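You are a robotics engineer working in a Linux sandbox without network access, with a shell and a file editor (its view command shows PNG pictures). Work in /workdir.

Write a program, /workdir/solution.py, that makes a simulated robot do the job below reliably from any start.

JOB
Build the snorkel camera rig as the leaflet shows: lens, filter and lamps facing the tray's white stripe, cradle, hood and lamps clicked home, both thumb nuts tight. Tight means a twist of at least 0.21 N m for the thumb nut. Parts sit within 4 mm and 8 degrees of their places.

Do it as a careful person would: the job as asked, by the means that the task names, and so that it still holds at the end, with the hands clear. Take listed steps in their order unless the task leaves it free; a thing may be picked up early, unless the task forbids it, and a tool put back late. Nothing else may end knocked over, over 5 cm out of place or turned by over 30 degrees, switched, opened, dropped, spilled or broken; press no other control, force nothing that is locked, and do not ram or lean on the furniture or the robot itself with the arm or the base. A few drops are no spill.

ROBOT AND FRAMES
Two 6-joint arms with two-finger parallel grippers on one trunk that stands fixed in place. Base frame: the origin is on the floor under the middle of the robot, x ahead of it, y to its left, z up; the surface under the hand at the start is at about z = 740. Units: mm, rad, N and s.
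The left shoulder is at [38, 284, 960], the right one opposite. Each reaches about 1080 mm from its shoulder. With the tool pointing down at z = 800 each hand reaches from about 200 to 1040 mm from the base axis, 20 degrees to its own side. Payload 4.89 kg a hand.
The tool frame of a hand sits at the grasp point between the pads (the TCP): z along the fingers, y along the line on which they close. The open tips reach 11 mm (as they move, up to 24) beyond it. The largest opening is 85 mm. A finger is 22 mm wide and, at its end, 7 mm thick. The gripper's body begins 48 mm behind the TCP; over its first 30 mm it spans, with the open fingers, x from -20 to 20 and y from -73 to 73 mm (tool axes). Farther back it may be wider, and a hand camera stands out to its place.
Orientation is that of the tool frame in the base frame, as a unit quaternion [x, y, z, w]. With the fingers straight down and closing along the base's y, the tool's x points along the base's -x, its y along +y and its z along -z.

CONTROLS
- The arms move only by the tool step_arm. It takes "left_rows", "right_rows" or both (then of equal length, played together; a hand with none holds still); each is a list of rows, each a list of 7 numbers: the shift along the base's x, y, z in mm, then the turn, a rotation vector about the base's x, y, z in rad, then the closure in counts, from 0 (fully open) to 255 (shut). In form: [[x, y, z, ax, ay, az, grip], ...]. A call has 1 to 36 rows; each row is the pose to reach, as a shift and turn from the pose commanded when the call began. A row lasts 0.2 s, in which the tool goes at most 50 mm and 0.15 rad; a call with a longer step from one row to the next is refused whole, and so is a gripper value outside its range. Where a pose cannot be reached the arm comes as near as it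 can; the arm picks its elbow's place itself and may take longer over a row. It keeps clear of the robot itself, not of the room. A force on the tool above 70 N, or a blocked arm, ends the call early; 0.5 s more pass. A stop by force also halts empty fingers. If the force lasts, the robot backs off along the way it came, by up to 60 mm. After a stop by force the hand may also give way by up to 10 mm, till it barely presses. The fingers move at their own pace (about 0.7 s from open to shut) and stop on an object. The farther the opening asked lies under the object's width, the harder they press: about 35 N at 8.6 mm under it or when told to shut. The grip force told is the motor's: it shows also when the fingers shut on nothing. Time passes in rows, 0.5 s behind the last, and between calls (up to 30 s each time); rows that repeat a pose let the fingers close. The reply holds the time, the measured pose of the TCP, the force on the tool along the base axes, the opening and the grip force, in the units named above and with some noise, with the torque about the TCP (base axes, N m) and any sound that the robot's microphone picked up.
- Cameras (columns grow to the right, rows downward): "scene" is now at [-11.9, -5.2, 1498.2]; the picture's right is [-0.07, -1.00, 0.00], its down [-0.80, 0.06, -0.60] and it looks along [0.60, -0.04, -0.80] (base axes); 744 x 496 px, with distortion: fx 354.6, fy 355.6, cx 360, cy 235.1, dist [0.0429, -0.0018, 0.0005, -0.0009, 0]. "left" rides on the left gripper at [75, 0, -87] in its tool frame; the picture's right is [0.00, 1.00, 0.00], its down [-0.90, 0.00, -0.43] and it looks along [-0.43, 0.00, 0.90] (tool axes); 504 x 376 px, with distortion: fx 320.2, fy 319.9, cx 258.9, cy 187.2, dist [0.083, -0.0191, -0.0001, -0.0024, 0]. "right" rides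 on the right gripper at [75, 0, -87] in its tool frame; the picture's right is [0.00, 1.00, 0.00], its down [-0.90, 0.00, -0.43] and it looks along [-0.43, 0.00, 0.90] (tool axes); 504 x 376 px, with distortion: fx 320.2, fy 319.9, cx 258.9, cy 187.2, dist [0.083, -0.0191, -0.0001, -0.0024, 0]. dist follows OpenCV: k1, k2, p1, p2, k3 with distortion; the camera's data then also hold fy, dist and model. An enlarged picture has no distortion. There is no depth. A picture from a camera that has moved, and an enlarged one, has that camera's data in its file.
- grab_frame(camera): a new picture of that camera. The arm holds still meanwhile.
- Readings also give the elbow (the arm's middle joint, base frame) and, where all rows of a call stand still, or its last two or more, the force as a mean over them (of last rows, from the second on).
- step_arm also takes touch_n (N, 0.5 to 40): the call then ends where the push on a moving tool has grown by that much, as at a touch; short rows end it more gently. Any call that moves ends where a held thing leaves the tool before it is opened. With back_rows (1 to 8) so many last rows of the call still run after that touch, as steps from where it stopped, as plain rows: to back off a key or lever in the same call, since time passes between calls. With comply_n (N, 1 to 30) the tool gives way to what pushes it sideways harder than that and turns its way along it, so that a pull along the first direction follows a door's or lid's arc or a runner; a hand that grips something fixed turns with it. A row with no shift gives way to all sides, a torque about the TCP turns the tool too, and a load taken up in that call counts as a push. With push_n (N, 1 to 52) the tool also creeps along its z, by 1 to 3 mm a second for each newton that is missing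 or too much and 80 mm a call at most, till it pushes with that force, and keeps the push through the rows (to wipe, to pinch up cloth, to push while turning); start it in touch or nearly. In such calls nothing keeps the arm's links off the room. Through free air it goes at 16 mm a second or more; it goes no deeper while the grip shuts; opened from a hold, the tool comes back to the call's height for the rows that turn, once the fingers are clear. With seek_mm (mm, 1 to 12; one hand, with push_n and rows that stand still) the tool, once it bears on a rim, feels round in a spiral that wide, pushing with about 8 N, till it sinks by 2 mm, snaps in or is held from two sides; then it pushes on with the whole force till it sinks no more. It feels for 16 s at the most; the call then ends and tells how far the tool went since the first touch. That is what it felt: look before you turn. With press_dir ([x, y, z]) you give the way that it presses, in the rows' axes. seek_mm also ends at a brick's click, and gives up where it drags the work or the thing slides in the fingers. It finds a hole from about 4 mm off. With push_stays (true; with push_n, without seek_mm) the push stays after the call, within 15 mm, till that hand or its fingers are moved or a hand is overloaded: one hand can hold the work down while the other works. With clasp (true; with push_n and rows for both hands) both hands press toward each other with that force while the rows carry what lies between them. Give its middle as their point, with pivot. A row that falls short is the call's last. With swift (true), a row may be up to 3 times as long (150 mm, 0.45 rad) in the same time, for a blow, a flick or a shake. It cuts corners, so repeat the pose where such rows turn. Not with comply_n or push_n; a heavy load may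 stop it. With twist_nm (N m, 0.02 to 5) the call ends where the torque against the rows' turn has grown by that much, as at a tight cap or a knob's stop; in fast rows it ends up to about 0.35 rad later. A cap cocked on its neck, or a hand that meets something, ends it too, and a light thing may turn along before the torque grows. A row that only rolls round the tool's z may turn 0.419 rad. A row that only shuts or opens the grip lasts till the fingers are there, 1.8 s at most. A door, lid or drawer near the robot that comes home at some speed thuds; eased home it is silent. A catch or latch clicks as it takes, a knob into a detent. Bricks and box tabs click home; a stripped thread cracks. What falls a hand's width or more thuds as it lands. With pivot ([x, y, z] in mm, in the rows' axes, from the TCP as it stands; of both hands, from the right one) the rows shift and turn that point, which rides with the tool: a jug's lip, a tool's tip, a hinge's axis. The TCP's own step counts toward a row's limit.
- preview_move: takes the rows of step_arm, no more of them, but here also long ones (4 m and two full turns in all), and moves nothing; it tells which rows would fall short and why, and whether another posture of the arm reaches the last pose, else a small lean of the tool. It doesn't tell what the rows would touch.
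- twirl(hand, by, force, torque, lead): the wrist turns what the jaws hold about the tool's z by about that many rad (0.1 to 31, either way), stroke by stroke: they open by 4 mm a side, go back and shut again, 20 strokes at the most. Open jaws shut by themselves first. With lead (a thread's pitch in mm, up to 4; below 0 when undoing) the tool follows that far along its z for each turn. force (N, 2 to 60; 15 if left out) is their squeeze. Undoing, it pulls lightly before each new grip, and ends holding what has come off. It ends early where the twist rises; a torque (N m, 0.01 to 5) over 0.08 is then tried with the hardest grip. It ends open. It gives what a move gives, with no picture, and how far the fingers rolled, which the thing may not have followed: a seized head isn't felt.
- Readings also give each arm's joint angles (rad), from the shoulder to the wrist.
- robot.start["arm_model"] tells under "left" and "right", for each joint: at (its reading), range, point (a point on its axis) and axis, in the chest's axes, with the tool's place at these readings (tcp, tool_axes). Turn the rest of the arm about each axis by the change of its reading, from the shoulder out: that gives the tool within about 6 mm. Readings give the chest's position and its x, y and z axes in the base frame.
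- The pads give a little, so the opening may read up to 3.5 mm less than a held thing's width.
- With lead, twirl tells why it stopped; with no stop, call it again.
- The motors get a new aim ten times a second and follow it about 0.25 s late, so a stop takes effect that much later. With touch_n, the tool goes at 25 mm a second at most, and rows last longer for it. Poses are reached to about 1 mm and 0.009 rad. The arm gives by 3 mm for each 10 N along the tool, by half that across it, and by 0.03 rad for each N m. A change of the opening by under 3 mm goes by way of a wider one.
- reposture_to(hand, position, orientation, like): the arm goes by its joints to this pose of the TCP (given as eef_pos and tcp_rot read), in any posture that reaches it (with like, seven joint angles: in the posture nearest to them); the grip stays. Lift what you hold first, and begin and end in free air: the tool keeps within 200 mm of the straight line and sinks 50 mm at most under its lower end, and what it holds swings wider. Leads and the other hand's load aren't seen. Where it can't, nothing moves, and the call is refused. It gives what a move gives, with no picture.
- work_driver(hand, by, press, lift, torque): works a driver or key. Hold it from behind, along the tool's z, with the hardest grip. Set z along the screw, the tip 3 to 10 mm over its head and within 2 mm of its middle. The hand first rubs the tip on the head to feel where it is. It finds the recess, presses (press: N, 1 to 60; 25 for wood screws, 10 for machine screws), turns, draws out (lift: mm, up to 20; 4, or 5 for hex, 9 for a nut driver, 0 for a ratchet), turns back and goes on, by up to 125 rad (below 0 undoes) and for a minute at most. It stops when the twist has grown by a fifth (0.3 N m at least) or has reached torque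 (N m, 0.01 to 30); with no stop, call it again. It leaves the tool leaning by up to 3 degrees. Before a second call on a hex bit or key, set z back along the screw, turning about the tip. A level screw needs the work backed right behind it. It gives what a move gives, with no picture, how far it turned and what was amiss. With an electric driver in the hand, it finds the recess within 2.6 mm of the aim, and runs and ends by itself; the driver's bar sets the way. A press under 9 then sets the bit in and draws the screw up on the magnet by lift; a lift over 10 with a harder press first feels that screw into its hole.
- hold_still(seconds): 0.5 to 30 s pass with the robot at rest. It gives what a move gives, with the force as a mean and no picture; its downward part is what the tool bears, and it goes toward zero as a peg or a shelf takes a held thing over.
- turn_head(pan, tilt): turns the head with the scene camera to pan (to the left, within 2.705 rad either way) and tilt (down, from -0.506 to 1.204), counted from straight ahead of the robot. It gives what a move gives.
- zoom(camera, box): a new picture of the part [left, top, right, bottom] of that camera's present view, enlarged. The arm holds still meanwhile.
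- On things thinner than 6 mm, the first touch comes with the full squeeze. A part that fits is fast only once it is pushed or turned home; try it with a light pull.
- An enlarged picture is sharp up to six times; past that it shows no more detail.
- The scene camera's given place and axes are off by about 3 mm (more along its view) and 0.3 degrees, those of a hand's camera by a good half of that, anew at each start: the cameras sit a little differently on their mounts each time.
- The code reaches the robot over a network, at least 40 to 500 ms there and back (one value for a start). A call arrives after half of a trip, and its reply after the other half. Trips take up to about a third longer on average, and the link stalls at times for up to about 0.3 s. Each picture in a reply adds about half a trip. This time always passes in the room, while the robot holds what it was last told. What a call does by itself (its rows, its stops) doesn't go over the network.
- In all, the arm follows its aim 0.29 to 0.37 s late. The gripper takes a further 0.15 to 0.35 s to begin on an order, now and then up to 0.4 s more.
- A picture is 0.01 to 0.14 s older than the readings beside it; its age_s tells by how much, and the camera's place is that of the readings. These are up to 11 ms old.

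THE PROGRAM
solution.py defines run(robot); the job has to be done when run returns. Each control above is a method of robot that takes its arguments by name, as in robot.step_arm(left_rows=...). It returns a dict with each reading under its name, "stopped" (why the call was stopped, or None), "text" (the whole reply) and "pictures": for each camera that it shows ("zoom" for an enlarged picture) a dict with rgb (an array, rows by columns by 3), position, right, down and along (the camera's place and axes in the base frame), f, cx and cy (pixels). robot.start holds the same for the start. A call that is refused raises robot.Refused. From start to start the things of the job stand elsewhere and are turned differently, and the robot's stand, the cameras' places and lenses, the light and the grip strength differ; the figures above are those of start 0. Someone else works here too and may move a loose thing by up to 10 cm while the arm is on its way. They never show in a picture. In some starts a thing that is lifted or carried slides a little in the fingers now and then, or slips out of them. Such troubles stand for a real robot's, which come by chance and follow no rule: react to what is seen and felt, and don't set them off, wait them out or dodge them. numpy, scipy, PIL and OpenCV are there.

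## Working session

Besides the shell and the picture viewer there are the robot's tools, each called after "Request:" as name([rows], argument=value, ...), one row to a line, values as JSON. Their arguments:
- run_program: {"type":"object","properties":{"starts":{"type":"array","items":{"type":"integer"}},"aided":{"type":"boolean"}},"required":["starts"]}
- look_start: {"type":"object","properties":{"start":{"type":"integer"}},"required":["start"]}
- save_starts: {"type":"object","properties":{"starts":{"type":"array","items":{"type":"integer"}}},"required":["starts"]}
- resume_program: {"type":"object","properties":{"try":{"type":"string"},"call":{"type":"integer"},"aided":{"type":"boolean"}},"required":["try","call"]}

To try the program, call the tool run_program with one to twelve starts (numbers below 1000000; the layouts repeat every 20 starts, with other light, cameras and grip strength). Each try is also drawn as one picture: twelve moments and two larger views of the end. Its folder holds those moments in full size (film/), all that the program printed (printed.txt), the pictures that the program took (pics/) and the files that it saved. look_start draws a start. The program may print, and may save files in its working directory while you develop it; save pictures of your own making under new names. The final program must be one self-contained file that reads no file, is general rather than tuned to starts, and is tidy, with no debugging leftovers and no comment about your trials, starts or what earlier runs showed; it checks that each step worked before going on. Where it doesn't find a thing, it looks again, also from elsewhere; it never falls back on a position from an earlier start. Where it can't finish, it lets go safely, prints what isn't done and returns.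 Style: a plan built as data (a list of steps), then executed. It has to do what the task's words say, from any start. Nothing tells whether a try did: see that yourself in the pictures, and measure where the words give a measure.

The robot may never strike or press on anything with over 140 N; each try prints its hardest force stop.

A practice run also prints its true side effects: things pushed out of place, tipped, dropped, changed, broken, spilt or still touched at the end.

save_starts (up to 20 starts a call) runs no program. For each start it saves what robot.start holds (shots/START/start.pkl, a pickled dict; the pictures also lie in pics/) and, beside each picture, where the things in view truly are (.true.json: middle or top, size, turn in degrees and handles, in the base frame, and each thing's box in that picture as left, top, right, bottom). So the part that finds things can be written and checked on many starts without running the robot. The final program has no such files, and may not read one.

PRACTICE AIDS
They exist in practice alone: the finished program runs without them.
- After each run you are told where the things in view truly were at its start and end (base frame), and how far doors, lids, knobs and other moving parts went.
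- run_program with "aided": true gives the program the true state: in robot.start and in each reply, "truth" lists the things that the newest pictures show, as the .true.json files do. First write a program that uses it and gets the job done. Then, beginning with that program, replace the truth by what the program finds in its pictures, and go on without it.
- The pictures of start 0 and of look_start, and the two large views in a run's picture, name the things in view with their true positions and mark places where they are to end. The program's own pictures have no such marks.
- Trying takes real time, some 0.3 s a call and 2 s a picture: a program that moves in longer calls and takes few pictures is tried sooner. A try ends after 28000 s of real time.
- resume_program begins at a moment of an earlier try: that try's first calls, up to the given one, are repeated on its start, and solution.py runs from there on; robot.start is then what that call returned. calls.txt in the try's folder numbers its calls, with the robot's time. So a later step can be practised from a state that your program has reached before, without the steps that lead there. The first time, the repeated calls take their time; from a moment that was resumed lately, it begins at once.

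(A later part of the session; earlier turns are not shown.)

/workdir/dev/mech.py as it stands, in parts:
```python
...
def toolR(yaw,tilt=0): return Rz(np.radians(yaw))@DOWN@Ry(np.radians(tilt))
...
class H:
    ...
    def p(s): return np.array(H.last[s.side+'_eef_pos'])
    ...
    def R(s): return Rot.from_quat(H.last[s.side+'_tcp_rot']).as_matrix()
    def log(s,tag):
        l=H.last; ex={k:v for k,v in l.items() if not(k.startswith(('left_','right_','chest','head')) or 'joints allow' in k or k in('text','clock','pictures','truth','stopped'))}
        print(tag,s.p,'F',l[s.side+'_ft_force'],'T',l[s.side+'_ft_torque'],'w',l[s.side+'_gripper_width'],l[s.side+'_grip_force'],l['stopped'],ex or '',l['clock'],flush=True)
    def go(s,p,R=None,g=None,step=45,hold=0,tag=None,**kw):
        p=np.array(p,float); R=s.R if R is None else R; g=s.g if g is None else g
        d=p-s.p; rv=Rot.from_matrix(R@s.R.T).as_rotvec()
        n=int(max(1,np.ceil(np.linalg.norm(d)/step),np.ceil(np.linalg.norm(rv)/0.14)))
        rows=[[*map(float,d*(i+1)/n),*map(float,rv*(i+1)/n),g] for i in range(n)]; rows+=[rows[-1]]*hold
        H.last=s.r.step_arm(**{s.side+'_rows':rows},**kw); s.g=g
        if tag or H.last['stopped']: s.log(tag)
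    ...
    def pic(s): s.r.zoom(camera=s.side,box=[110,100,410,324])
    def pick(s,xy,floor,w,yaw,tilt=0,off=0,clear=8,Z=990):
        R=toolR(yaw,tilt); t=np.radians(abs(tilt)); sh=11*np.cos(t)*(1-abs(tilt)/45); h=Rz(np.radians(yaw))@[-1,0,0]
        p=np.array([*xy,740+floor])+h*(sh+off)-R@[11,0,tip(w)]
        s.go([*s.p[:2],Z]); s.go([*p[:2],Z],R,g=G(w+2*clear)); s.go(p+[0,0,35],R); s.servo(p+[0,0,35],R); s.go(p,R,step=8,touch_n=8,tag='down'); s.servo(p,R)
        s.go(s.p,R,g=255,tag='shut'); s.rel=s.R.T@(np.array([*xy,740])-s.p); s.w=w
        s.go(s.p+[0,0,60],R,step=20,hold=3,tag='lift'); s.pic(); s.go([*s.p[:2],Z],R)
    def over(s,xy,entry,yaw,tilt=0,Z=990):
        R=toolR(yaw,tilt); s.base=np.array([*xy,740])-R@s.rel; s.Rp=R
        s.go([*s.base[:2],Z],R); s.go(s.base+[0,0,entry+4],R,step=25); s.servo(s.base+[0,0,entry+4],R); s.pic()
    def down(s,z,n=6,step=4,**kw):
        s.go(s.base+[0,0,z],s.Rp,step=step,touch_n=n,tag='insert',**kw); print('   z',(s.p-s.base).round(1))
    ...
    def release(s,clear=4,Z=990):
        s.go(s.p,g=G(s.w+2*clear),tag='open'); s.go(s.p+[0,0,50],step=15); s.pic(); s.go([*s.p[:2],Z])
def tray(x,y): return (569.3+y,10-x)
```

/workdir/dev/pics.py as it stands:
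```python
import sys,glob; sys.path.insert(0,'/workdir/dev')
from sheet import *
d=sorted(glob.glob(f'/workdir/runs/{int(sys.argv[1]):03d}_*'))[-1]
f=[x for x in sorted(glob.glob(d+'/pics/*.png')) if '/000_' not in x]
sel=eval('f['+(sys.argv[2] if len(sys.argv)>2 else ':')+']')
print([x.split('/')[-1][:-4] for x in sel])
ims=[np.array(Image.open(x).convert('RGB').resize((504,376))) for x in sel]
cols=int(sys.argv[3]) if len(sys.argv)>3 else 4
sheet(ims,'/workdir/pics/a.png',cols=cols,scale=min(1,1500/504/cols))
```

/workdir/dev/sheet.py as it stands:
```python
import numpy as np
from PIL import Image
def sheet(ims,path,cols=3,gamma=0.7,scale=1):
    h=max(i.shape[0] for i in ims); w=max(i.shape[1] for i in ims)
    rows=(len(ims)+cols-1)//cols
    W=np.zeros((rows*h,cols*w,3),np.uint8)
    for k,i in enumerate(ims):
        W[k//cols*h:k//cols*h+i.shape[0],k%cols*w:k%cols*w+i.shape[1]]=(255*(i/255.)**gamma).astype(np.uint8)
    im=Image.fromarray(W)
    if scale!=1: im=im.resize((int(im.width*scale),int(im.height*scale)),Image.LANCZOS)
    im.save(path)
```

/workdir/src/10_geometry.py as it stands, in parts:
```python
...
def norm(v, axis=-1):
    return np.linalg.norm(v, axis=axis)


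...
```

View /workdir/start0/pics/000_scene.png

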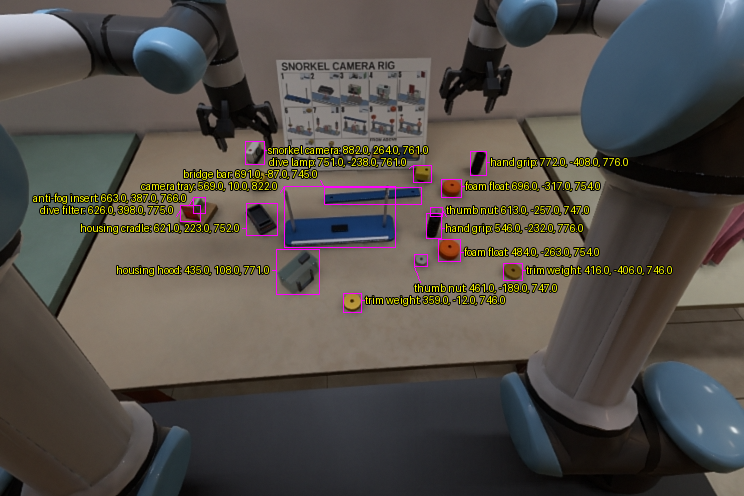

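```bash
cd /workdir && cat runs/007_start0/log.txt | cut -c1-260; tail -40 runs/007_start0/calls.txt | cut -c1-150
```

```text
CRADLE
  servo 4 [-0.1  0.3  0.2] [-0.002 -0.001  0.003]
down [620.9 223.2 773.8] F [-0.2, 0.5, -0.3] T [-0.01, 0.01, 0.04] w 56.2 0.0 None  13.5
  servo 3 [-0.4  0.1 -0.2] [-0.     0.008 -0.005]
shut [620.7 222.9 774. ] F [0.6, 0.3, 0.6] T [0.01, 0.02, 0.01] w 40.0 35.7 None  18.4
lift [621.4 223.9 833.1] F [0.5, -0.5, -0.4] T [-0.02, 0.02, 0.01] w 40.0 35.1 None  20.4
  servo 1 [-0.3  0.3  0. ] [ 0.006 -0.003 -0.006]
insert [568.9   9.6 788.1] F [0.3, -0.6, -1.6] T [0.06, -0.02, 0.01] w 40.0 35.0 stopped in row 4 (left hand): the force on the tool changed by as much as was asked; the commanded pose now lies on the row's line, as far along as the tool got {'heard': 'snap', 
   z [-0.   0.3 14.1]
press 10 [569.    9.6 788.1] F [-3.3, 2.3, 11.6] T [0.11, 0.06, 0.03] w 40.0 34.6 None  33.4
   z [ 0.1  0.3 14.1]
press 20 [569.    9.6 788.1] F [-5.9, 4.7, 20.1] T [0.1, 0.17, -0.05] w 40.0 35.0 None  36.2
   z [ 0.1  0.3 14.1]
press 30 [569.    9.6 788. ] F [-7.8, 5.4, 28.8] T [0.14, 0.28, -0.06] w 40.0 34.6 None  39.0
   z [ 0.1  0.3 14. ]
open [569.8   9.8 788. ] F [1.1, -0.5, -1.0] T [0.03, 0.0, -0.02] w 48.0 0.1 None  40.9
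CAMERA
  servo 5 [-0.1  0.3  0.2] [-0.002  0.003 -0.005]
down [881.5 264.1 779. ] F [-0.2, -0.1, -0.7] T [-0.02, 0.01, -0.02] w 74.9 0.0 None  59.3
  servo 0 [-0.4  0.2 -0.1] [ 0.007 -0.003  0.003]
shut [882.2 264.3 779.5] F [0.6, 0.1, 0.5] T [0.01, -0.01, 0.0] w 58.7 34.6 None  61.0
lift [882.8 264.6 839.3] F [-0.2, 1.1, -1.2] T [0.0, -0.01, 0.05] w 58.7 34.6 None  63.0
  servo 1 [0.1 0.4 0.8] [-0.004 -0.002  0.002]
insert [569.9  16.4 803.1] F [-0.3, 0.1, -0.1] T [-0.06, -0.03, -0.02] w 58.7 35.0 stopped in row 6 (left hand): the force on the tool changed by as much as was asked; the commanded pose now lies on the row's line, as far along as the tool got {'stopped in row
   z [ 0.3 -0.  23.6]
open [570.9  16.5 803.6] F [0.4, 0.1, 0.3] T [-0.01, -0.01, 0.03] w 67.3 0.0 None  77.0
INSERT
  servo 2 [ 0.1 -0.2 -0.2] [0.002 0.001 0.001]
down [662.5 382.1 793.8] F [1.4, -0.4, 0.3] T [-0.01, -0.04, -0.03] w 37.4 0.0 None  90.4
  servo 2 [-0.2  0.3  0.2] [0.    0.003 0.001]
shut [661.7 384.2 794. ] F [-0.8, -0.6, 2.7] T [0.03, 0.0, 0.0] w 30.6 34.5 None  94.2
lift [660.5 384.4 854.7] F [-0.9, 0.0, 0.4] T [0.02, 0.01, 0.01] w 30.6 35.0 None  96.2
  servo 2 [ 0.4 -0.2 -0.2] [-0.001  0.001  0.006]
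insert [569.3 -26.3 819.7] F [-1.2, -0.7, 1.3] T [-0.16, -0.03, -0.02] w 30.6 34.2 stopped in row 6 (left hand): the force on the tool changed by as much as was asked; the commanded pose now lies on the row's line, as far along as the tool got {'stopped in row
   z [ 0.2 -1.2 31.7]
open [569.3 -26.3 820.1] F [0.1, -0.3, 0.8] T [-0.05, 0.01, 0.0] w 36.8 0.0 None  111.1
HOOD
  servo 5 [ 0.4 -0.3  0.5] [0.001 0.002 0.002]
down [434.6 116.5 789.5] F [0.2, 0.2, 0.4] T [-0.02, 0.0, -0.02] w 63.5 0.0 None  129.9
  servo 3 [ 0.3 -0.1  0.6] [ 0.002  0.004 -0.006]
shut [434.1 114.9 790.2] F [-0.1, 0.5, 0.0] T [-0.03, 0.0, 0.0] w 48.0 35.0 None  134.9
lift [434.7 114.8 848.9] F [0.6, -0.2, -0.8] T [-0.05, -0.01, 0.03] w 48.0 34.8 None  137.0
  servo 3 [-0.2 -0.2 -0.4] [ 0.007  0.007 -0.   ]
insert [569.5  14.7 828.4] F [-0.7, -0.1, 1.4] T [0.04, 0.05, 0.0] w 48.0 34.8 stopped in row 11 (left hand): the force on the tool changed by as much as was asked; the commanded pose now lies on the row's line, as far along as the tool got {'stopped in row 11
   z [-0.  -1.2 38.2]
press 10 [569.   15.7 814.3] F [-2.3, 1.7, 9.5] T [0.07, 0.14, 0.01] w 48.0 35.1 None {'heard': 'snap'} 152.3
   z [-0.5 -0.2 24.1]
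press 20 [569.   15.8 814.3] F [-4.8, 3.7, 19.8] T [0.09, 0.25, -0.03] w 48.0 34.7 None  155.1
   z [-0.5 -0.1 24.1]
press 30 [569.1  15.8 814.2] F [-8.0, 4.1, 30.2] T [0.16, 0.32, -0.01] w 48.0 34.6 None  157.9
   z [-0.4 -0.1 24. ]
open [569.   15.8 814.2] F [0.4, 0.0, -0.3] T [0.02, 0.02, 0.02] w 53.4 0.1 None  160.2
FILTER
  servo 1 [ 0.   0.1 -0. ] [-0.005  0.004  0.003]
down [627.  397.8 817.8] F [0.3, 0.7, 0.1] T [-0.01, 0.01, 0.0] w 10.3 0.0 None  174.8
  servo 1 [ 0.3  0.  -0. ] [-0.005  0.004 -0.007]
shut [626.3 397.7 817.1] F [-1.0, 0.5, 0.4] T [-0.01, 0.04, 0.0] w 3.2 29.7 None  177.6
lift [626.  396.9 875. ] F [-0.1, 0.6, -0.4] T [-0.02, -0.01, 0.05] w 3.2 30.2 None  179.6
  servo 4 [ 0.4 -0.2 -0.4] [-0.003 -0.008  0.   ]
insert [543.4  16.6 841. ] F [-0.1, -0.4, 0.9] T [-0.05, 0.03, -0.01] w 3.2 30.4 stopped in row 13 (left hand): the force on the tool changed by as much as was asked; the commanded pose now lies on the row's line, as far along as the tool got {'stopped in row 
   z [ 0.6 -0.1 29.9]
open [542.3  17.9 840.8] F [-1.2, -0.1, -1.3] T [0.02, 0.03, 0.0] w 6.4 0.1 None  195.9
WEIGHT
  servo 3 [ 0.4 -0.1 -0.1] [-0.003 -0.004  0.   ]
down [ 411.6 -410.6  765.6] F [0.3, 0.2, 0.2] T [0.02, 0.02, -0.03] w 57.1 0.0 None  214.6
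  servo 1 [ 0.2  0.1 -0.1] [-0.003  0.005  0.002]
shut [ 412.4 -413.   765.7] F [0.3, 0.5, -0.4] T [-0.03, 0.01, 0.03] w 0.0 26.0 None  217.4
lift [ 412.3 -413.   824.6] F [0.3, 0.3, -0.3] T [-0.01, 0.01, 0.01] w 0.0 26.4 None  219.5
  servo 1 [ 0.2 -0.   0.1] [0.007 0.003 0.006]
insert [ 563.8 -113.7  929.4] F [0.1, -1.2, 1.2] T [0.02, 0.02, -0.02] w 0.0 26.1 stopped in row 4 (right hand): the force on the tool changed by as much as was asked; the commanded pose now lies on the row's line, as far along as the tool got {'stopped in row
   z [ -0.3   0.2 163.7]
insert [ 563.5 -113.8  929.4] F [0.1, 0.1, -0.1] T [-0.02, 0.0, 0.01] w 0.0 26.2 stopped in row 2 (right hand): the force on the tool changed by as much as was asked; the commanded pose now lies on the row's line, as far along as the tool got {'stopped in row 
   z [-6.000e-01  1.000e-01  1.637e+02]
open [ 563.4 -113.8  929.5] F [0.6, 0.2, 0.4] T [0.02, 0.01, 0.02] w 49.2 0.1 None  231.1
112 179.6 s step_arm
113 179.8 s zoom
114 181.4 s step_arm
115 184.2 s step_arm
116 186.0 s step_arm
117 187.1 s step_arm
118 188.1 s step_arm
119 189.2 s step_arm
120 190.2 s step_arm
121 190.4 s zoom
122 194.1 s step_arm
123 195.9 s step_arm
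124 197.6 s step_arm
125 197.8 s zoom
126 199.3 s step_arm
127 203.0 s step_arm
128 203.2 s zoom
129 204.8 s step_arm
130 207.4 s step_arm
131 209.2 s step_arm
132 210.3 s step_arm
133 211.3 s step_arm
134 212.4 s step_arm
135 214.6 s step_arm
136 215.7 s step_arm
137 217.4 s step_arm
138 219.5 s step_arm
139 219.7 s zoom
140 221.4 s step_arm
141 223.8 s step_arm
142 225.3 s step_arm
143 226.3 s step_arm
144 226.6 s zoom
145 228.1 s step_arm
146 229.3 s step_arm
147 231.1 s step_arm
148 232.8 s step_arm
149 233.0 s zoom
150 234.1 s step_arm
151 234.3 s zoom
```

```bash
cd /workdir && cat dev/mech.py > solution.py && cat >> solution.py <<'EOF'
def truth(robot):
    r=robot.zoom(camera='scene',box=[130,100,600,400])
    for t in r['truth']: print('   T',t['name'],t['centre'],t.get('yaw'),t.get('tilt'))
    return r['truth']
def run(robot):
    sys.stdout=open('log.txt','w')
    L=H(robot,'left'); R=H(robot,'right')
    truth(robot)
    print('WEIGHT'); R.pick((359,-12),1.5,41,75,-39)
    R.over(tray(118,0),164,45,-39); R.down(145); R.down(10,step=5); R.release()
    R.go([450,-600,1080],toolR(0))
    T=truth(robot)
    w=[t for t in T if 'weight' in t['name'] and t['centre'][2]<750]
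    print('WEIGHT'); R.pick(w[0]['centre'][:2],1.5,41,60,-39)
    R.over(tray(-118,0),164,0,-39); R.down(145); R.down(10,step=5); R.release()
    R.go([450,-600,1080],toolR(0))
    truth(robot)
EOF
grep -n "def tray" solution.py
```

```text
48:def tray(x,y): return (569.3+y,10-x)
```

Request:
resume_program(try="007_start0", call=127, aided=true)

```text
start 0: the program ran to its end; ended at 279 s after 56 calls; force stops 0; side effects: none; picture: runs/008_start0/film.png
truly, at the start (base frame, mm): camera tray middle [569.0, 10.0, 822.0], turned -90.0 degrees; snorkel camera middle [882.0, 264.0, 761.0], turned -18.0 degrees; anti-fog insert middle [663.0, 387.0, 766.0], turned -107.0 degrees; dive filter middle [626.0, 398.0, 775.0], turned -107.0 degrees; bridge bar middle [691.0, -87.0, 745.0], turned -88.0 degrees; trim weight middle [416.0, -406.0, 746.0], turned -162.0 degrees; hand grip middle [772.0, -408.0, 776.0], turned 144.0 degrees; foam float middle [484.0, -263.0, 754.0], turned -165.0 degrees; trim weight middle [359.0, -12.0, 746.0], turned 68.0 degrees; hand grip middle [546.0, -232.0, 776.0], turned -2.0 degrees; foam float middle [696.0, -317.0, 754.0], turned 93.0 degrees; housing cradle middle [621.0, 223.0, 752.0], turned -148.0 degrees; housing hood middle [435.0, 108.0, 771.0], turned -44.0 degrees; thumb nut middle [461.0, -189.0, 747.0], turned -73.0 degrees; dive lamp middle [751.0, -238.0, 761.0], turned 163.0 degrees; thumb nut middle [613.0, -257.0, 747.0], turned 23.0 degrees
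truly, at the end (base frame, mm): camera tray middle [569.0, 10.0, 822.0], turned -90.0 degrees; snorkel camera middle [570.0, 17.0, 785.0], turned -90.0 degrees; anti-fog insert middle [569.0, -23.0, 784.0], turned -91.0 degrees; dive filter middle [542.0, 17.0, 799.0], turned -90.0 degrees; bridge bar middle [691.0, -87.0, 745.0], turned -88.0 degrees; trim weight middle [569.0, 128.0, 760.0], turned 143.0 degrees; hand grip middle [772.0, -408.0, 776.0], turned 144.0 degrees; foam float middle [484.0, -263.0, 754.0], turned -165.0 degrees; trim weight middle [277.0, 0.0, 746.0], turned 69.0 degrees; hand grip middle [546.0, -232.0, 776.0], turned -2.0 degrees; foam float middle [696.0, -317.0, 754.0], turned 93.0 degrees; housing cradle middle [569.0, 10.0, 766.0], turned -90.0 degrees; housing hood middle [565.0, 10.0, 795.0], turned -90.0 degrees; thumb nut middle [461.0, -189.0, 747.0], turned -73.0 degrees; dive lamp middle [751.0, -238.0, 761.0], turned 163.0 degrees; thumb nut middle [613.0, -257.0, 747.0], turned 23.0 degrees
```

```bash
cd /workdir && cat runs/008_start0/log.txt | sed 's/stopped in row.*far along as the tool got//' | cut -c1-220; python3 dev/pics.py 8 -12: 4
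```

```text
   T camera tray [569.0, 10.0, 822.0] -90.0 0
   T snorkel camera [570.0, 17.0, 785.0] -90.0 0
   T anti-fog insert [569.0, -23.0, 784.0] -91.0 0
   T dive filter [542.0, 17.0, 799.0] -90.0 0
   T bridge bar [691.0, -87.0, 745.0] -88.0 0
   T trim weight [416.0, -406.0, 746.0] -162.0 0
   T hand grip [772.0, -408.0, 776.0] 144.0 0
   T foam float [484.0, -263.0, 754.0] -165.0 0
   T trim weight [359.0, -12.0, 746.0] 68.0 0
   T hand grip [546.0, -232.0, 776.0] -2.0 0
   T foam float [696.0, -317.0, 754.0] 93.0 0
   T housing cradle [569.0, 10.0, 766.0] -90.0 0
   T housing hood [565.0, 10.0, 795.0] -90.0 0
   T thumb nut [461.0, -189.0, 747.0] -73.0 0
   T dive lamp [751.0, -238.0, 761.0] 163.0 0
   T thumb nut [613.0, -257.0, 747.0] 23.0 0
WEIGHT
  servo 3 [ 0.3 -0.   0.4] [-0.001 -0.006  0.007]
down [357.2 -17.5 765.2] F [-0.5, 0.9, 0.0] T [0.03, -0.03, 0.0] w 57.2 0.0 None  210.1
  servo 1 [ 0.  -0.2  0.6] [-0.002 -0.004 -0.003]
shut [357.5 -18.9 766.3] F [0.6, 0.1, -0.4] T [0.03, 0.03, 0.0] w 0.0 26.4 None  212.9
lift [356.2 -19.2 824.7] F [0.3, -0.6, 0.0] T [0.02, 0.01, 0.01] w 0.0 26.1 None  214.9
  servo 5 [ 0.4 -0.1  0.4] [ 0.002 -0.003 -0.001]
insert [ 564.  -113.   929.4] F [-0.7, 0.0, 1.9] T [0.01, 0.04, -0.04] w 0.0 26.0 "} 228.4
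   z [ -0.5   0.  163.1]
insert [ 563.9 -113.   929.4] F [0.4, 1.1, 1.0] T [0.01, 0.0, -0.01] w 0.0 26.9 "} 229.6
   z [ -0.6   0.  163.1]
open [ 563.8 -113.   929.5] F [0.3, -0.3, 0.1] T [0.04, 0.0, 0.0] w 49.5 0.0 None  231.5
   T camera tray [569.0, 10.0, 822.0] -90.0 0
   T snorkel camera [570.0, 17.0, 785.0] -90.0 0
   T anti-fog insert [569.0, -23.0, 784.0] -91.0 0
   T dive filter [542.0, 17.0, 799.0] -90.0 0
   T bridge bar [691.0, -87.0, 745.0] -88.0 0
   T trim weight [416.0, -406.0, 746.0] -162.0 0
   T hand grip [772.0, -408.0, 776.0] 144.0 0
   T foam float [484.0, -263.0, 754.0] -165.0 0
   T trim weight [277.0, 0.0, 746.0] 69.0 0
   T hand grip [546.0, -232.0, 776.0] -2.0 0
   T foam float [696.0, -317.0, 754.0] 93.0 0
   T housing cradle [569.0, 10.0, 766.0] -90.0 0
   T housing hood [565.0, 10.0, 795.0] -90.0 0
   T thumb nut [461.0, -189.0, 747.0] -73.0 0
   T dive lamp [751.0, -238.0, 761.0] 163.0 0
   T thumb nut [613.0, -257.0, 747.0] 23.0 0
WEIGHT
  servo 1 [ 0.2 -0.1 -0.2] [-0.     0.005  0.   ]
down [ 412.9 -411.5  765.3] F [-0.1, -1.2, 0.2] T [0.01, -0.01, 0.04] w 57.2 0.0 None  247.4
  servo 0 [ 0.3  0.3 -0.6] [ 0.002 -0.003 -0.001]
shut [ 413.9 -411.5  765.6] F [-0.4, -1.2, -0.8] T [-0.03, 0.0, 0.01] w 39.8 34.7 None  249.5
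lift [ 414.5 -410.2  826.1] F [0.3, -0.4, -1.3] T [0.01, -0.01, 0.0] w 39.8 34.8 None  251.6
  servo 5 [-0.4  0.3  0.4] [-0.002 -0.003 -0.001]
insert [562.8 127.3 911. ] F [0.4, 2.8, -0.3] T [0.05, -0.02, 0.01] w 39.8 34.1 None  267.2
   z [ -0.6   0.4 145.4]
insert [562.4 127.1 901.8] F [1.1, 3.3, 0.2] T [0.04, 0.0, 0.02] w 39.8 34.9 "} 268.9
   z [ -1.    0.2 136.2]
open [562.4 127.1 901.8] F [0.0, -0.1, 0.1] T [-0.04, 0.01, 0.01] w 49.7 0.0 None {'heard': 'thud'} 271.1
   T camera tray [569.0, 10.0, 822.0] -90.0 0
   T snorkel camera [570.0, 17.0, 785.0] -90.0 0
   T anti-fog insert [569.0, -23.0, 784.0] -91.0 0
   T dive filter [542.0, 17.0, 799.0] -90.0 0
   T bridge bar [691.0, -87.0, 745.0] -88.0 0
   T trim weight [569.0, 128.0, 760.0] 143.0 0
   T hand grip [772.0, -408.0, 776.0] 144.0 0
   T foam float [484.0, -263.0, 754.0] -165.0 0
   T trim weight [277.0, 0.0, 746.0] 69.0 0
   T hand grip [546.0, -232.0, 776.0] -2.0 0
   T foam float [696.0, -317.0, 754.0] 93.0 0
   T housing cradle [569.0, 10.0, 766.0] -90.0 0
   T housing hood [565.0, 10.0, 795.0] -90.0 0
   T thumb nut [461.0, -189.0, 747.0] -73.0 0
   T dive lamp [751.0, -238.0, 761.0] 163.0 0
   T thumb nut [613.0, -257.0, 747.0] 23.0 0
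['157_zoom', '169_zoom', '180_zoom', '185_zoom', '189_zoom', '198_zoom', '209_zoom', '214_zoom', '218_zoom']
```

View /workdir/pics/a.png

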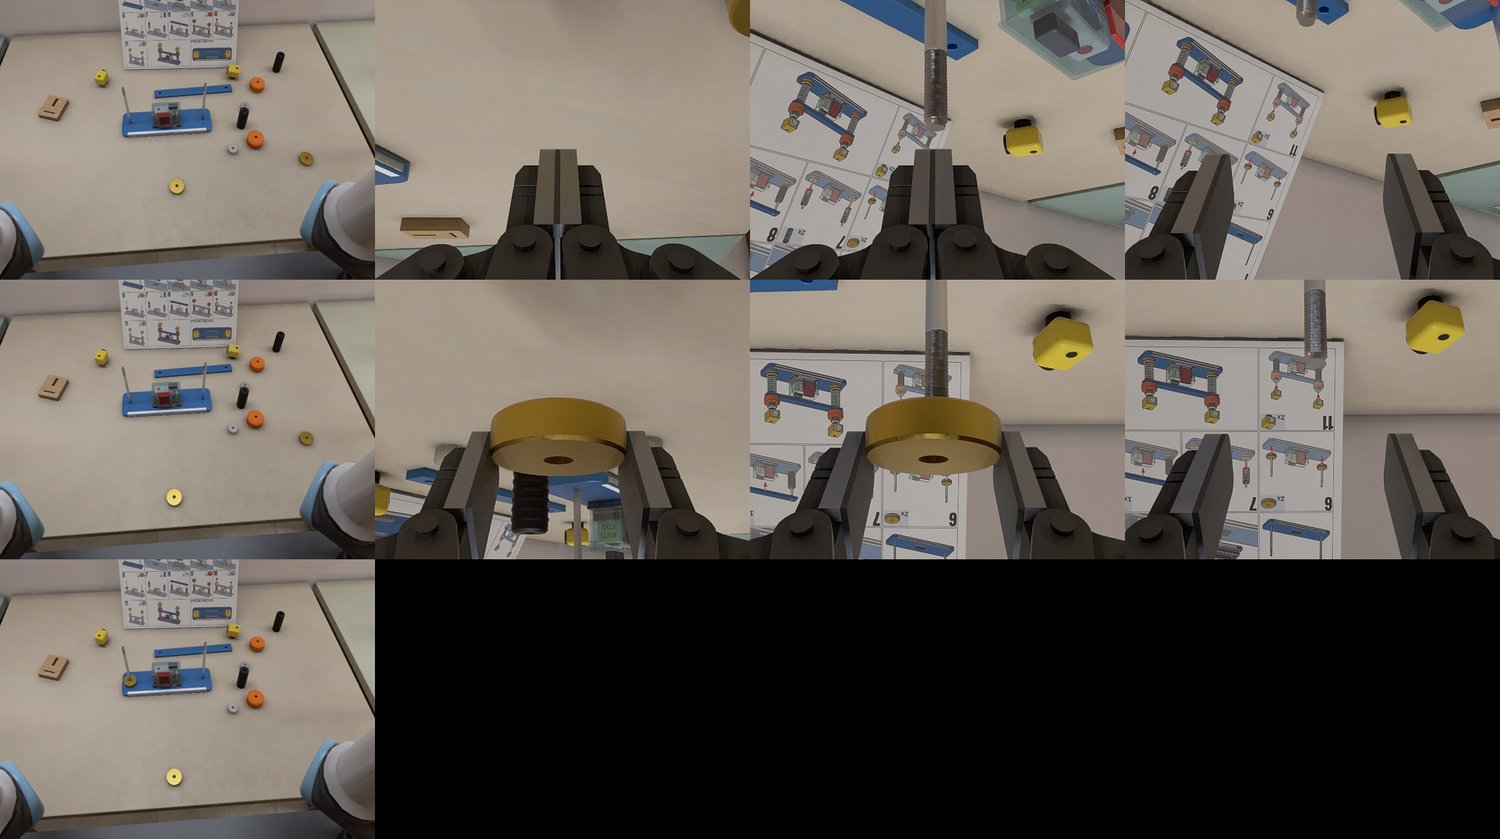

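```bash
cd /workdir && tail -22 runs/008_start0/calls.txt | cut -c1-150
```

```text
162 247.4 s step_arm
163 249.5 s step_arm
164 251.6 s step_arm
165 251.8 s zoom
166 253.5 s step_arm
167 257.2 s step_arm
168 258.6 s step_arm
169 259.7 s step_arm
170 260.7 s step_arm
171 261.7 s step_arm
172 262.8 s step_arm
173 263.8 s step_arm
174 264.9 s step_arm
175 265.1 s zoom
176 267.2 s step_arm
177 268.9 s step_arm
178 271.1 s step_arm
179 272.8 s step_arm
180 273.0 s zoom
181 274.1 s step_arm
182 278.4 s step_arm
183 278.6 s zoom
```

```bash
cd /workdir && cat dev/mech.py > solution.py && cat >> solution.py <<'EOF'
def run(robot):
    sys.stdout=open('log.txt','w')
    R=H(robot,'right',255)
    z0=R.p[2]-145.4
    for i in range(12):
        H.last=robot.step_arm(right_rows=[[0,0,-2,0,0,0,255]]*3); R.log('z %.1f'%(R.p[2]-z0))
        if abs(H.last['right_ft_force'][2])>15: break
    R.pic()
    while R.p[2]-z0>26 and np.linalg.norm(H.last['right_ft_force'])<15:
        H.last=robot.step_arm(right_rows=[[0,0,-5,0,0,0,255]]+[[0,0,-10,0,0,0,255]]*3); R.log('z %.1f'%(R.p[2]-z0))
    R.pic()
    robot.zoom(camera='scene',box=[270,170,350,250])
EOF
```

```text
(no output)
```

Request:
resume_program(try="008_start0", call=176, aided=true)

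```text
start 0: the program ran to its end; ended at 280 s after 12 calls; force stops 0; side effects: rig weight0 is still touched; picture: runs/009_start0/film.png
truly, at the start (base frame, mm): camera tray middle [569.0, 10.0, 822.0], turned -90.0 degrees; snorkel camera middle [882.0, 264.0, 761.0], turned -18.0 degrees; anti-fog insert middle [663.0, 387.0, 766.0], turned -107.0 degrees; dive filter middle [626.0, 398.0, 775.0], turned -107.0 degrees; bridge bar middle [691.0, -87.0, 745.0], turned -88.0 degrees; trim weight middle [416.0, -406.0, 746.0], turned -162.0 degrees; hand grip middle [772.0, -408.0, 776.0], turned 144.0 degrees; foam float middle [484.0, -263.0, 754.0], turned -165.0 degrees; trim weight middle [359.0, -12.0, 746.0], turned 68.0 degrees; hand grip middle [546.0, -232.0, 776.0], turned -2.0 degrees; foam float middle [696.0, -317.0, 754.0], turned 93.0 degrees; housing cradle middle [621.0, 223.0, 752.0], turned -148.0 degrees; housing hood middle [435.0, 108.0, 771.0], turned -44.0 degrees; thumb nut middle [461.0, -189.0, 747.0], turned -73.0 degrees; dive lamp middle [751.0, -238.0, 761.0], turned 163.0 degrees; thumb nut middle [613.0, -257.0, 747.0], turned 23.0 degrees
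truly, at the end (base frame, mm): camera tray middle [569.0, 10.0, 822.0], turned -90.0 degrees; snorkel camera middle [570.0, 17.0, 785.0], turned -90.0 degrees; anti-fog insert middle [569.0, -23.0, 784.0], turned -91.0 degrees; dive filter middle [542.0, 17.0, 799.0], turned -90.0 degrees; bridge bar middle [691.0, -87.0, 745.0], turned -88.0 degrees; trim weight middle [569.0, 127.0, 882.0], turned 143.0 degrees; trim weight middle [277.0, 0.0, 746.0], turned 69.0 degrees; hand grip middle [546.0, -232.0, 776.0], turned -2.0 degrees; housing cradle middle [569.0, 10.0, 766.0], turned -90.0 degrees; housing hood middle [565.0, 10.0, 795.0], turned -90.0 degrees; thumb nut middle [461.0, -189.0, 747.0], turned -73.0 degrees; thumb nut middle [613.0, -257.0, 747.0], turned 23.0 degrees; dive lamp middle [753.0, 236.0, 761.0], turned 70.0 degrees; filter block middle [649.0, 391.0, 749.0], turned -107.0 degrees; leaflet middle [898.0, -51.0, 873.0], turned -92.0 degrees
```

```bash
cd /workdir && cat runs/009_start0/log.txt | sed 's/stopped in row.*far along as the tool got//' | cut -c1-220; python3 dev/pics.py 9 -3: 3
```

```text
z 142.6 [563.  127.1 908.7] F [0.1, 2.4, -0.4] T [0.04, 0.02, 0.01] w 39.9 34.6 None  267.8
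z 140.8 [562.8 127.3 906.9] F [-0.1, 4.1, -0.8] T [0.03, 0.01, 0.04] w 39.9 35.0 None  269.2
z 139.1 [562.8 127.2 905.2] F [0.1, 3.5, -0.7] T [0.06, -0.01, 0.02] w 39.9 34.5 None  270.6
z 136.4 [563.  127.2 902.5] F [0.2, 1.0, -1.6] T [-0.02, -0.01, 0.01] w 39.9 34.5 None  272.1
z 136.2 [563.  127.1 902.3] F [0.0, 2.4, 1.2] T [0.09, 0.0, 0.01] w 39.9 35.4 None  273.5
z 136.2 [563.  127.1 902.3] F [0.0, 2.8, 4.9] T [0.07, 0.01, 0.01] w 39.9 34.9 None  275.0
z 136.2 [562.9 127.1 902.3] F [-0.1, 1.5, 9.1] T [0.03, -0.05, 0.01] w 39.9 34.8 None  276.4
z 136.1 [562.8 127.  902.2] F [0.3, 1.6, 12.8] T [0.06, -0.07, -0.02] w 39.9 34.5 None  277.9
z 135.9 [562.8 127.  902. ] F [0.3, 1.0, 16.1] T [0.1, -0.05, -0.03] w 39.9 34.3 None  279.3
['222_zoom', '223_zoom', '224_zoom']
```

View /workdir/pics/a.png

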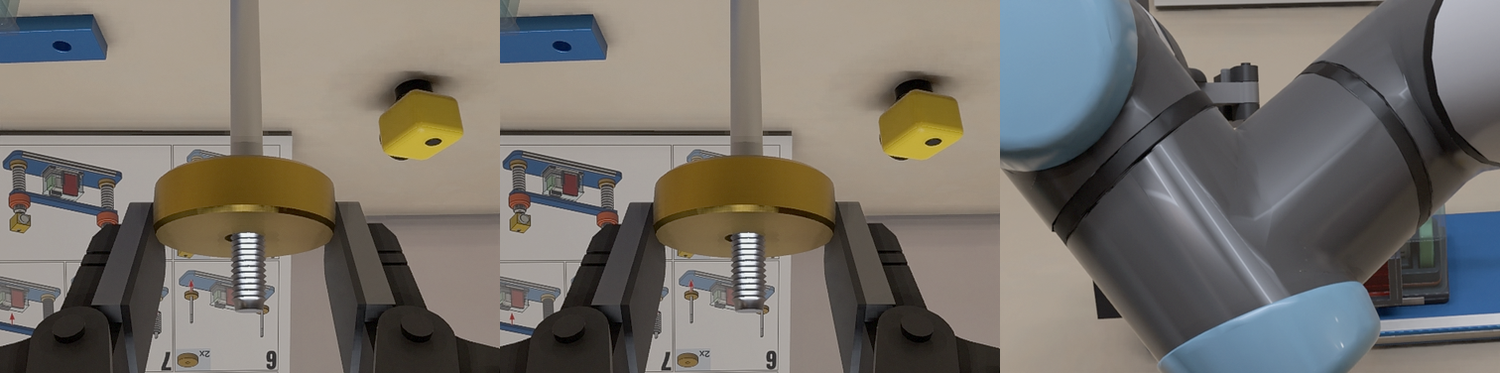

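```bash
cd /workdir && cat dev/mech.py > solution.py && cat >> solution.py <<'EOF'
def run(robot):
    sys.stdout=open('log.txt','w')
    R=H(robot,'right',255)
    z0=R.p[2]-136.2
    H.last=robot.step_arm(right_rows=[[0,0,0,0,0,0,255]]*3,push_n=6,seek_mm=2,press_dir=[0,0,-1]); R.log('z %.1f'%(R.p[2]-z0)); print(H.last['text'])
    R.pic()
    H.last=robot.step_arm(right_rows=[[0,0,-(R.p[2]-z0-10)*(i+1)/30,0,0,0,255] for i in range(30)],touch_n=6,comply_n=2); R.log('z %.1f'%(R.p[2]-z0)); print(H.last['text'])
    R.pic()
    R.w=41; R.release()
    print('WEIGHT'); R.pick((277,0),1.5,41,100,-39)
    R.over(tray(118,0),164,45,-39); R.down(145); R.pic(); R.down(10,step=5);  R.pic()
EOF
```

```text
(no output)
```

Request:
resume_program(try="008_start0", call=177, aided=true)

```text
start 0: the program ran to its end; ended at 325 s after 34 calls; force stops 0; side effects: rig weight1 is still touched; picture: runs/010_start0/film.png
truly, at the start (base frame, mm): camera tray middle [569.0, 10.0, 822.0], turned -90.0 degrees; snorkel camera middle [882.0, 264.0, 761.0], turned -18.0 degrees; anti-fog insert middle [663.0, 387.0, 766.0], turned -107.0 degrees; dive filter middle [626.0, 398.0, 775.0], turned -107.0 degrees; bridge bar middle [691.0, -87.0, 745.0], turned -88.0 degrees; trim weight middle [416.0, -406.0, 746.0], turned -162.0 degrees; hand grip middle [772.0, -408.0, 776.0], turned 144.0 degrees; foam float middle [484.0, -263.0, 754.0], turned -165.0 degrees; trim weight middle [359.0, -12.0, 746.0], turned 68.0 degrees; hand grip middle [546.0, -232.0, 776.0], turned -2.0 degrees; foam float middle [696.0, -317.0, 754.0], turned 93.0 degrees; housing cradle middle [621.0, 223.0, 752.0], turned -148.0 degrees; housing hood middle [435.0,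 108.0, 771.0], turned -44.0 degrees; thumb nut middle [461.0, -189.0, 747.0], turned -73.0 degrees; dive lamp middle [751.0, -238.0, 761.0], turned 163.0 degrees; thumb nut middle [613.0, -257.0, 747.0], turned 23.0 degrees
truly, at the end (base frame, mm): camera tray middle [569.0, 10.0, 822.0], turned -90.0 degrees; snorkel camera middle [569.0, 17.0, 785.0], turned -90.0 degrees; anti-fog insert middle [569.0, -23.0, 784.0], turned -91.0 degrees; dive filter middle [542.0, 17.0, 799.0], turned -90.0 degrees; bridge bar middle [691.0, -87.0, 745.0], turned -88.0 degrees; trim weight middle [569.0, 128.0, 760.0], turned 142.0 degrees; foam float middle [484.0, -263.0, 754.0], turned -165.0 degrees; trim weight middle [570.0, -108.0, 882.0], turned 11.0 degrees; hand grip middle [546.0, -232.0, 776.0], turned -2.0 degrees; foam float middle [696.0, -317.0, 754.0], turned 93.0 degrees; housing cradle middle [569.0, 10.0, 766.0], turned -90.0 degrees; housing hood middle [565.0, 10.0, 795.0], turned -90.0 degrees; thumb nut middle [461.0, -189.0, 747.0], turned -73.0 degrees; dive lamp middle [753.0, 236.0, 761.0], turned 70.0 degrees; leaflet middle [898.0, -51.0, 873.0], turned -92.0 degrees
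```

```bash
cd /workdir && cat runs/010_start0/log.txt | sed 's/stopped in row.*far along as the tool got//' | grep -v "^left\|^chest\|^head\|^right_j\|^right_e" | cut -c1-420; python3 dev/pics.py 10 -8: 4
```

```text
z 55.7 [562.4 128.6 821.8] F [0.1, -0.4, -1.1] T [0.0, 0.02, -0.01] w 39.9 34.6 None {'the right tool went since the first touch': [-0.1, 1.5, -80.4]} 278.2
clock: 278.2
right_tcp_rot: [0.005, 0.941, -0.023, 0.337]
right_ft_force: [0.1, -0.4, -1.1]
right_mean force: [0.34, 0.57, -0.03]
right_ft_torque: [0.0, 0.02, -0.01]
right_gripper_width: 39.9
right_grip_force: 34.6
right joints allow a turn about the tool's z of: [2.269, -3.665]
the right tool went since the first touch: [-0.1, 1.5, -80.4]
z 14.6 [562.5 128.8 780.7] F [-0.8, 0.1, 1.1] T [0.05, 0.06, 0.0] w 39.9 35.0 "} 285.4
clock: 285.4
right_tcp_rot: [0.007, 0.94, -0.02, 0.34]
right_ft_force: [-0.8, 0.1, 1.1]
right_ft_torque: [0.05, 0.06, 0.0]
right_gripper_width: 39.9
right_grip_force: 35.0
right joints allow a turn about the tool's z of: [2.269, -3.665]

open [562.5 128.8 780.7] F [-0.1, -0.2, -0.1] T [0.0, -0.04, 0.02] w 49.6 0.0 None  287.1
WEIGHT
  servo 2 [ 0.  -0.2  0.1] [-0.002 -0.002 -0.005]
down [279.7  -7.3 765.9] F [1.3, -0.5, 0.4] T [0.01, 0.02, 0.01] w 57.5 0.0 None  301.5
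  servo 5 [-0.2  0.3  0. ] [0.001 0.005 0.002]
shut [278.4  -6.4 765.8] F [-0.7, 0.5, 0.7] T [0.01, -0.02, -0.01] w 39.8 34.5 None  308.5
lift [277.6  -5.6 826.7] F [-0.1, -0.1, -1.8] T [-0.04, 0.05, 0.0] w 39.8 34.2 None  310.5
  servo 4 [-0.1  0.1  0. ] [-0.001 -0.004 -0.005]
insert [ 564.9 -113.3  910.1] F [-0.7, 0.2, -0.5] T [0.0, 0.02, 0.0] w 39.8 34.3 None  322.7
   z [  0.   -0.4 144.3]
insert [ 565.1 -113.   901.6] F [0.1, 0.0, -0.6] T [0.0, 0.03, 0.04] w 39.8 34.5 "} 324.5
   z [ 2.000e-01 -1.000e-01  1.358e+02]
['216_zoom', '218_zoom', '221_zoom', '237_zoom', '246_zoom', '248_zoom', '250_zoom']
```

View /workdir/pics/a.png

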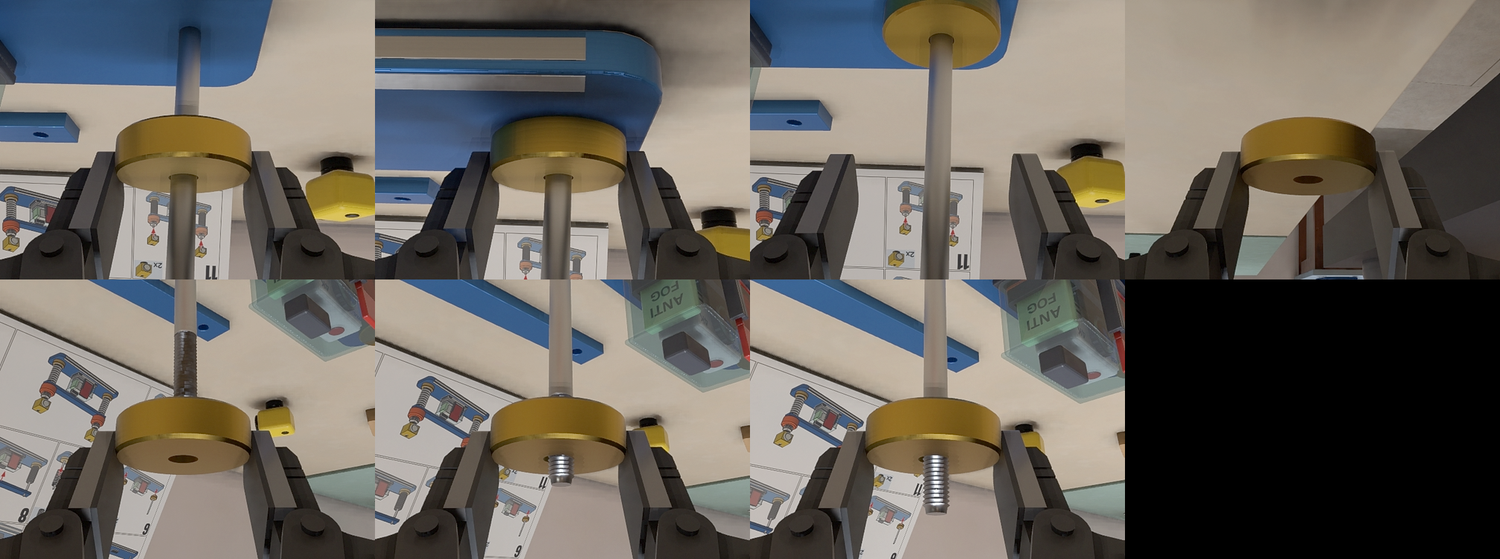

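```bash
cd /workdir && tail -3 runs/010_start0/calls.txt; cat >> dev/mech.py <<'EOF'
def seek(s,mm=2,n=6):
    H.last=s.r.step_arm(**{s.side+'_rows':[[0,0,0,0,0,0,255]]*3},push_n=n,seek_mm=mm,press_dir=[0,0,-1]); s.log('seek'); print('   z',(s.p-s.base).round(1))
def lower(s,z):
    for k in range(4):
        d=s.p[2]-s.base[2]-z+3; n=int(np.clip(d/5,1,36))
        H.last=s.r.step_arm(**{s.side+'_rows':[[0,0,-d*(i+1)/n,0,0,0,255] for i in range(n)]},touch_n=5); s.log('lower'); print('   z',(s.p-s.base).round(1))
        if s.p[2]-s.base[2]<z+2: return
        s.pic(); seek(s,3)
EOF
cat dev/mech.py > solution.py && cat >> solution.py <<'EOF'
def run(robot):
    sys.stdout=open('log.txt','w')
    R=H(robot,'right',255)
    R.base=R.p-[0,0,135.8]; R.w=41
    seek(R); lower(R,14); R.release(); 
    print('GRIP'); R.pick((546,-232),72-16,28.5,0,0)
    R.over(tray(118,0),164,30); lower(R,26+13); R.pic(); R.release()
    print('GRIP'); R.pick((772,-408),72-22,28.5,0,-39)
    R.over(tray(-118,0),164,10,-39); lower(R,26); R.pic(); R.release()
    print('BAR'); R.pick((691,-87),1.5,28,92,0)
    R.over(tray(0,0),164,90); lower(R,98); R.pic(); R.release()
    print('FLOAT'); R.pick((484,-263),8,51,0,0)
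    R.over(tray(118,0),164,0); lower(R,108); R.pic(); R.release()
    print('FLOAT'); R.pick((696,-317),8,51,0,0)
    R.over(tray(-118,0),164,0); lower(R,108); R.pic(); R.release()
    print('NUT'); R.pick((461,-189),1.5,29,0,0)
    R.over(tray(118,0),164,0); R.down(150,n=4,step=2); R.pic()
EOF
```

```text
209 322.9 s zoom
210 324.5 s step_arm
211 324.7 s zoom
```

Request:
resume_program(try="010_start0", call=210, aided=true)

```text
start 0: the program ran to its end; ended at 796 s after 210 calls; force stops 7, the hardest at 78 N; side effects: rig float0 is still touched; rig nut0 is still touched; picture: runs/011_start0/film.png
truly, at the start (base frame, mm): camera tray middle [569.0, 10.0, 822.0], turned -90.0 degrees; snorkel camera middle [882.0, 264.0, 761.0], turned -18.0 degrees; anti-fog insert middle [663.0, 387.0, 766.0], turned -107.0 degrees; dive filter middle [626.0, 398.0, 775.0], turned -107.0 degrees; bridge bar middle [691.0, -87.0, 745.0], turned -88.0 degrees; trim weight middle [416.0, -406.0, 746.0], turned -162.0 degrees; hand grip middle [772.0, -408.0, 776.0], turned 144.0 degrees; foam float middle [484.0, -263.0, 754.0], turned -165.0 degrees; trim weight middle [359.0, -12.0, 746.0], turned 68.0 degrees; hand grip middle [546.0, -232.0, 776.0], turned -2.0 degrees; foam float middle [696.0, -317.0, 754.0], turned 93.0 degrees; housing cradle middle [621.0, 223.0, 752.0], turned -148.0 degrees; housing hood middle [435.0, 108.0, 771.0], turned -44.0 degrees; thumb nut middle [461.0, -189.0, 747.0], turned -73.0 degrees; dive lamp middle [751.0, -238.0, 761.0], turned 163.0 degrees; thumb nut middle [613.0, -257.0, 747.0], turned 23.0 degrees
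truly, at the end (base frame, mm): camera tray middle [570.0, 5.0, 822.0], turned -95.0 degrees; snorkel camera middle [571.0, 12.0, 785.0], turned -95.0 degrees; anti-fog insert middle [568.0, -27.0, 784.0], turned -95.0 degrees; dive filter middle [544.0, 15.0, 799.0], turned -95.0 degrees; bridge bar middle [571.0, 7.0, 888.0], turned -94.0 degrees; trim weight middle [580.0, 123.0, 760.0], turned 137.0 degrees; hand grip middle [579.0, 123.0, 802.0], turned 151.0 degrees; foam float middle [576.0, -118.0, 927.0], turned -163.0 degrees; trim weight middle [561.0, -112.0, 760.0], turned 5.0 degrees; hand grip middle [561.0, -112.0, 802.0], turned 28.0 degrees; foam float middle [480.0, 63.0, 754.0], turned -94.0 degrees; housing cradle middle [570.0, 5.0, 766.0], turned -95.0 degrees; housing hood middle [566.0, 6.0, 795.0], turned -95.0 degrees; thumb nut middle [578.0, -107.0, 950.0], turned -72.0 degrees; dive lamp middle [751.0, -238.0, 761.0], turned 163.0 degrees; thumb nut middle [613.0, -257.0, 747.0], turned 23.0 degrees
```

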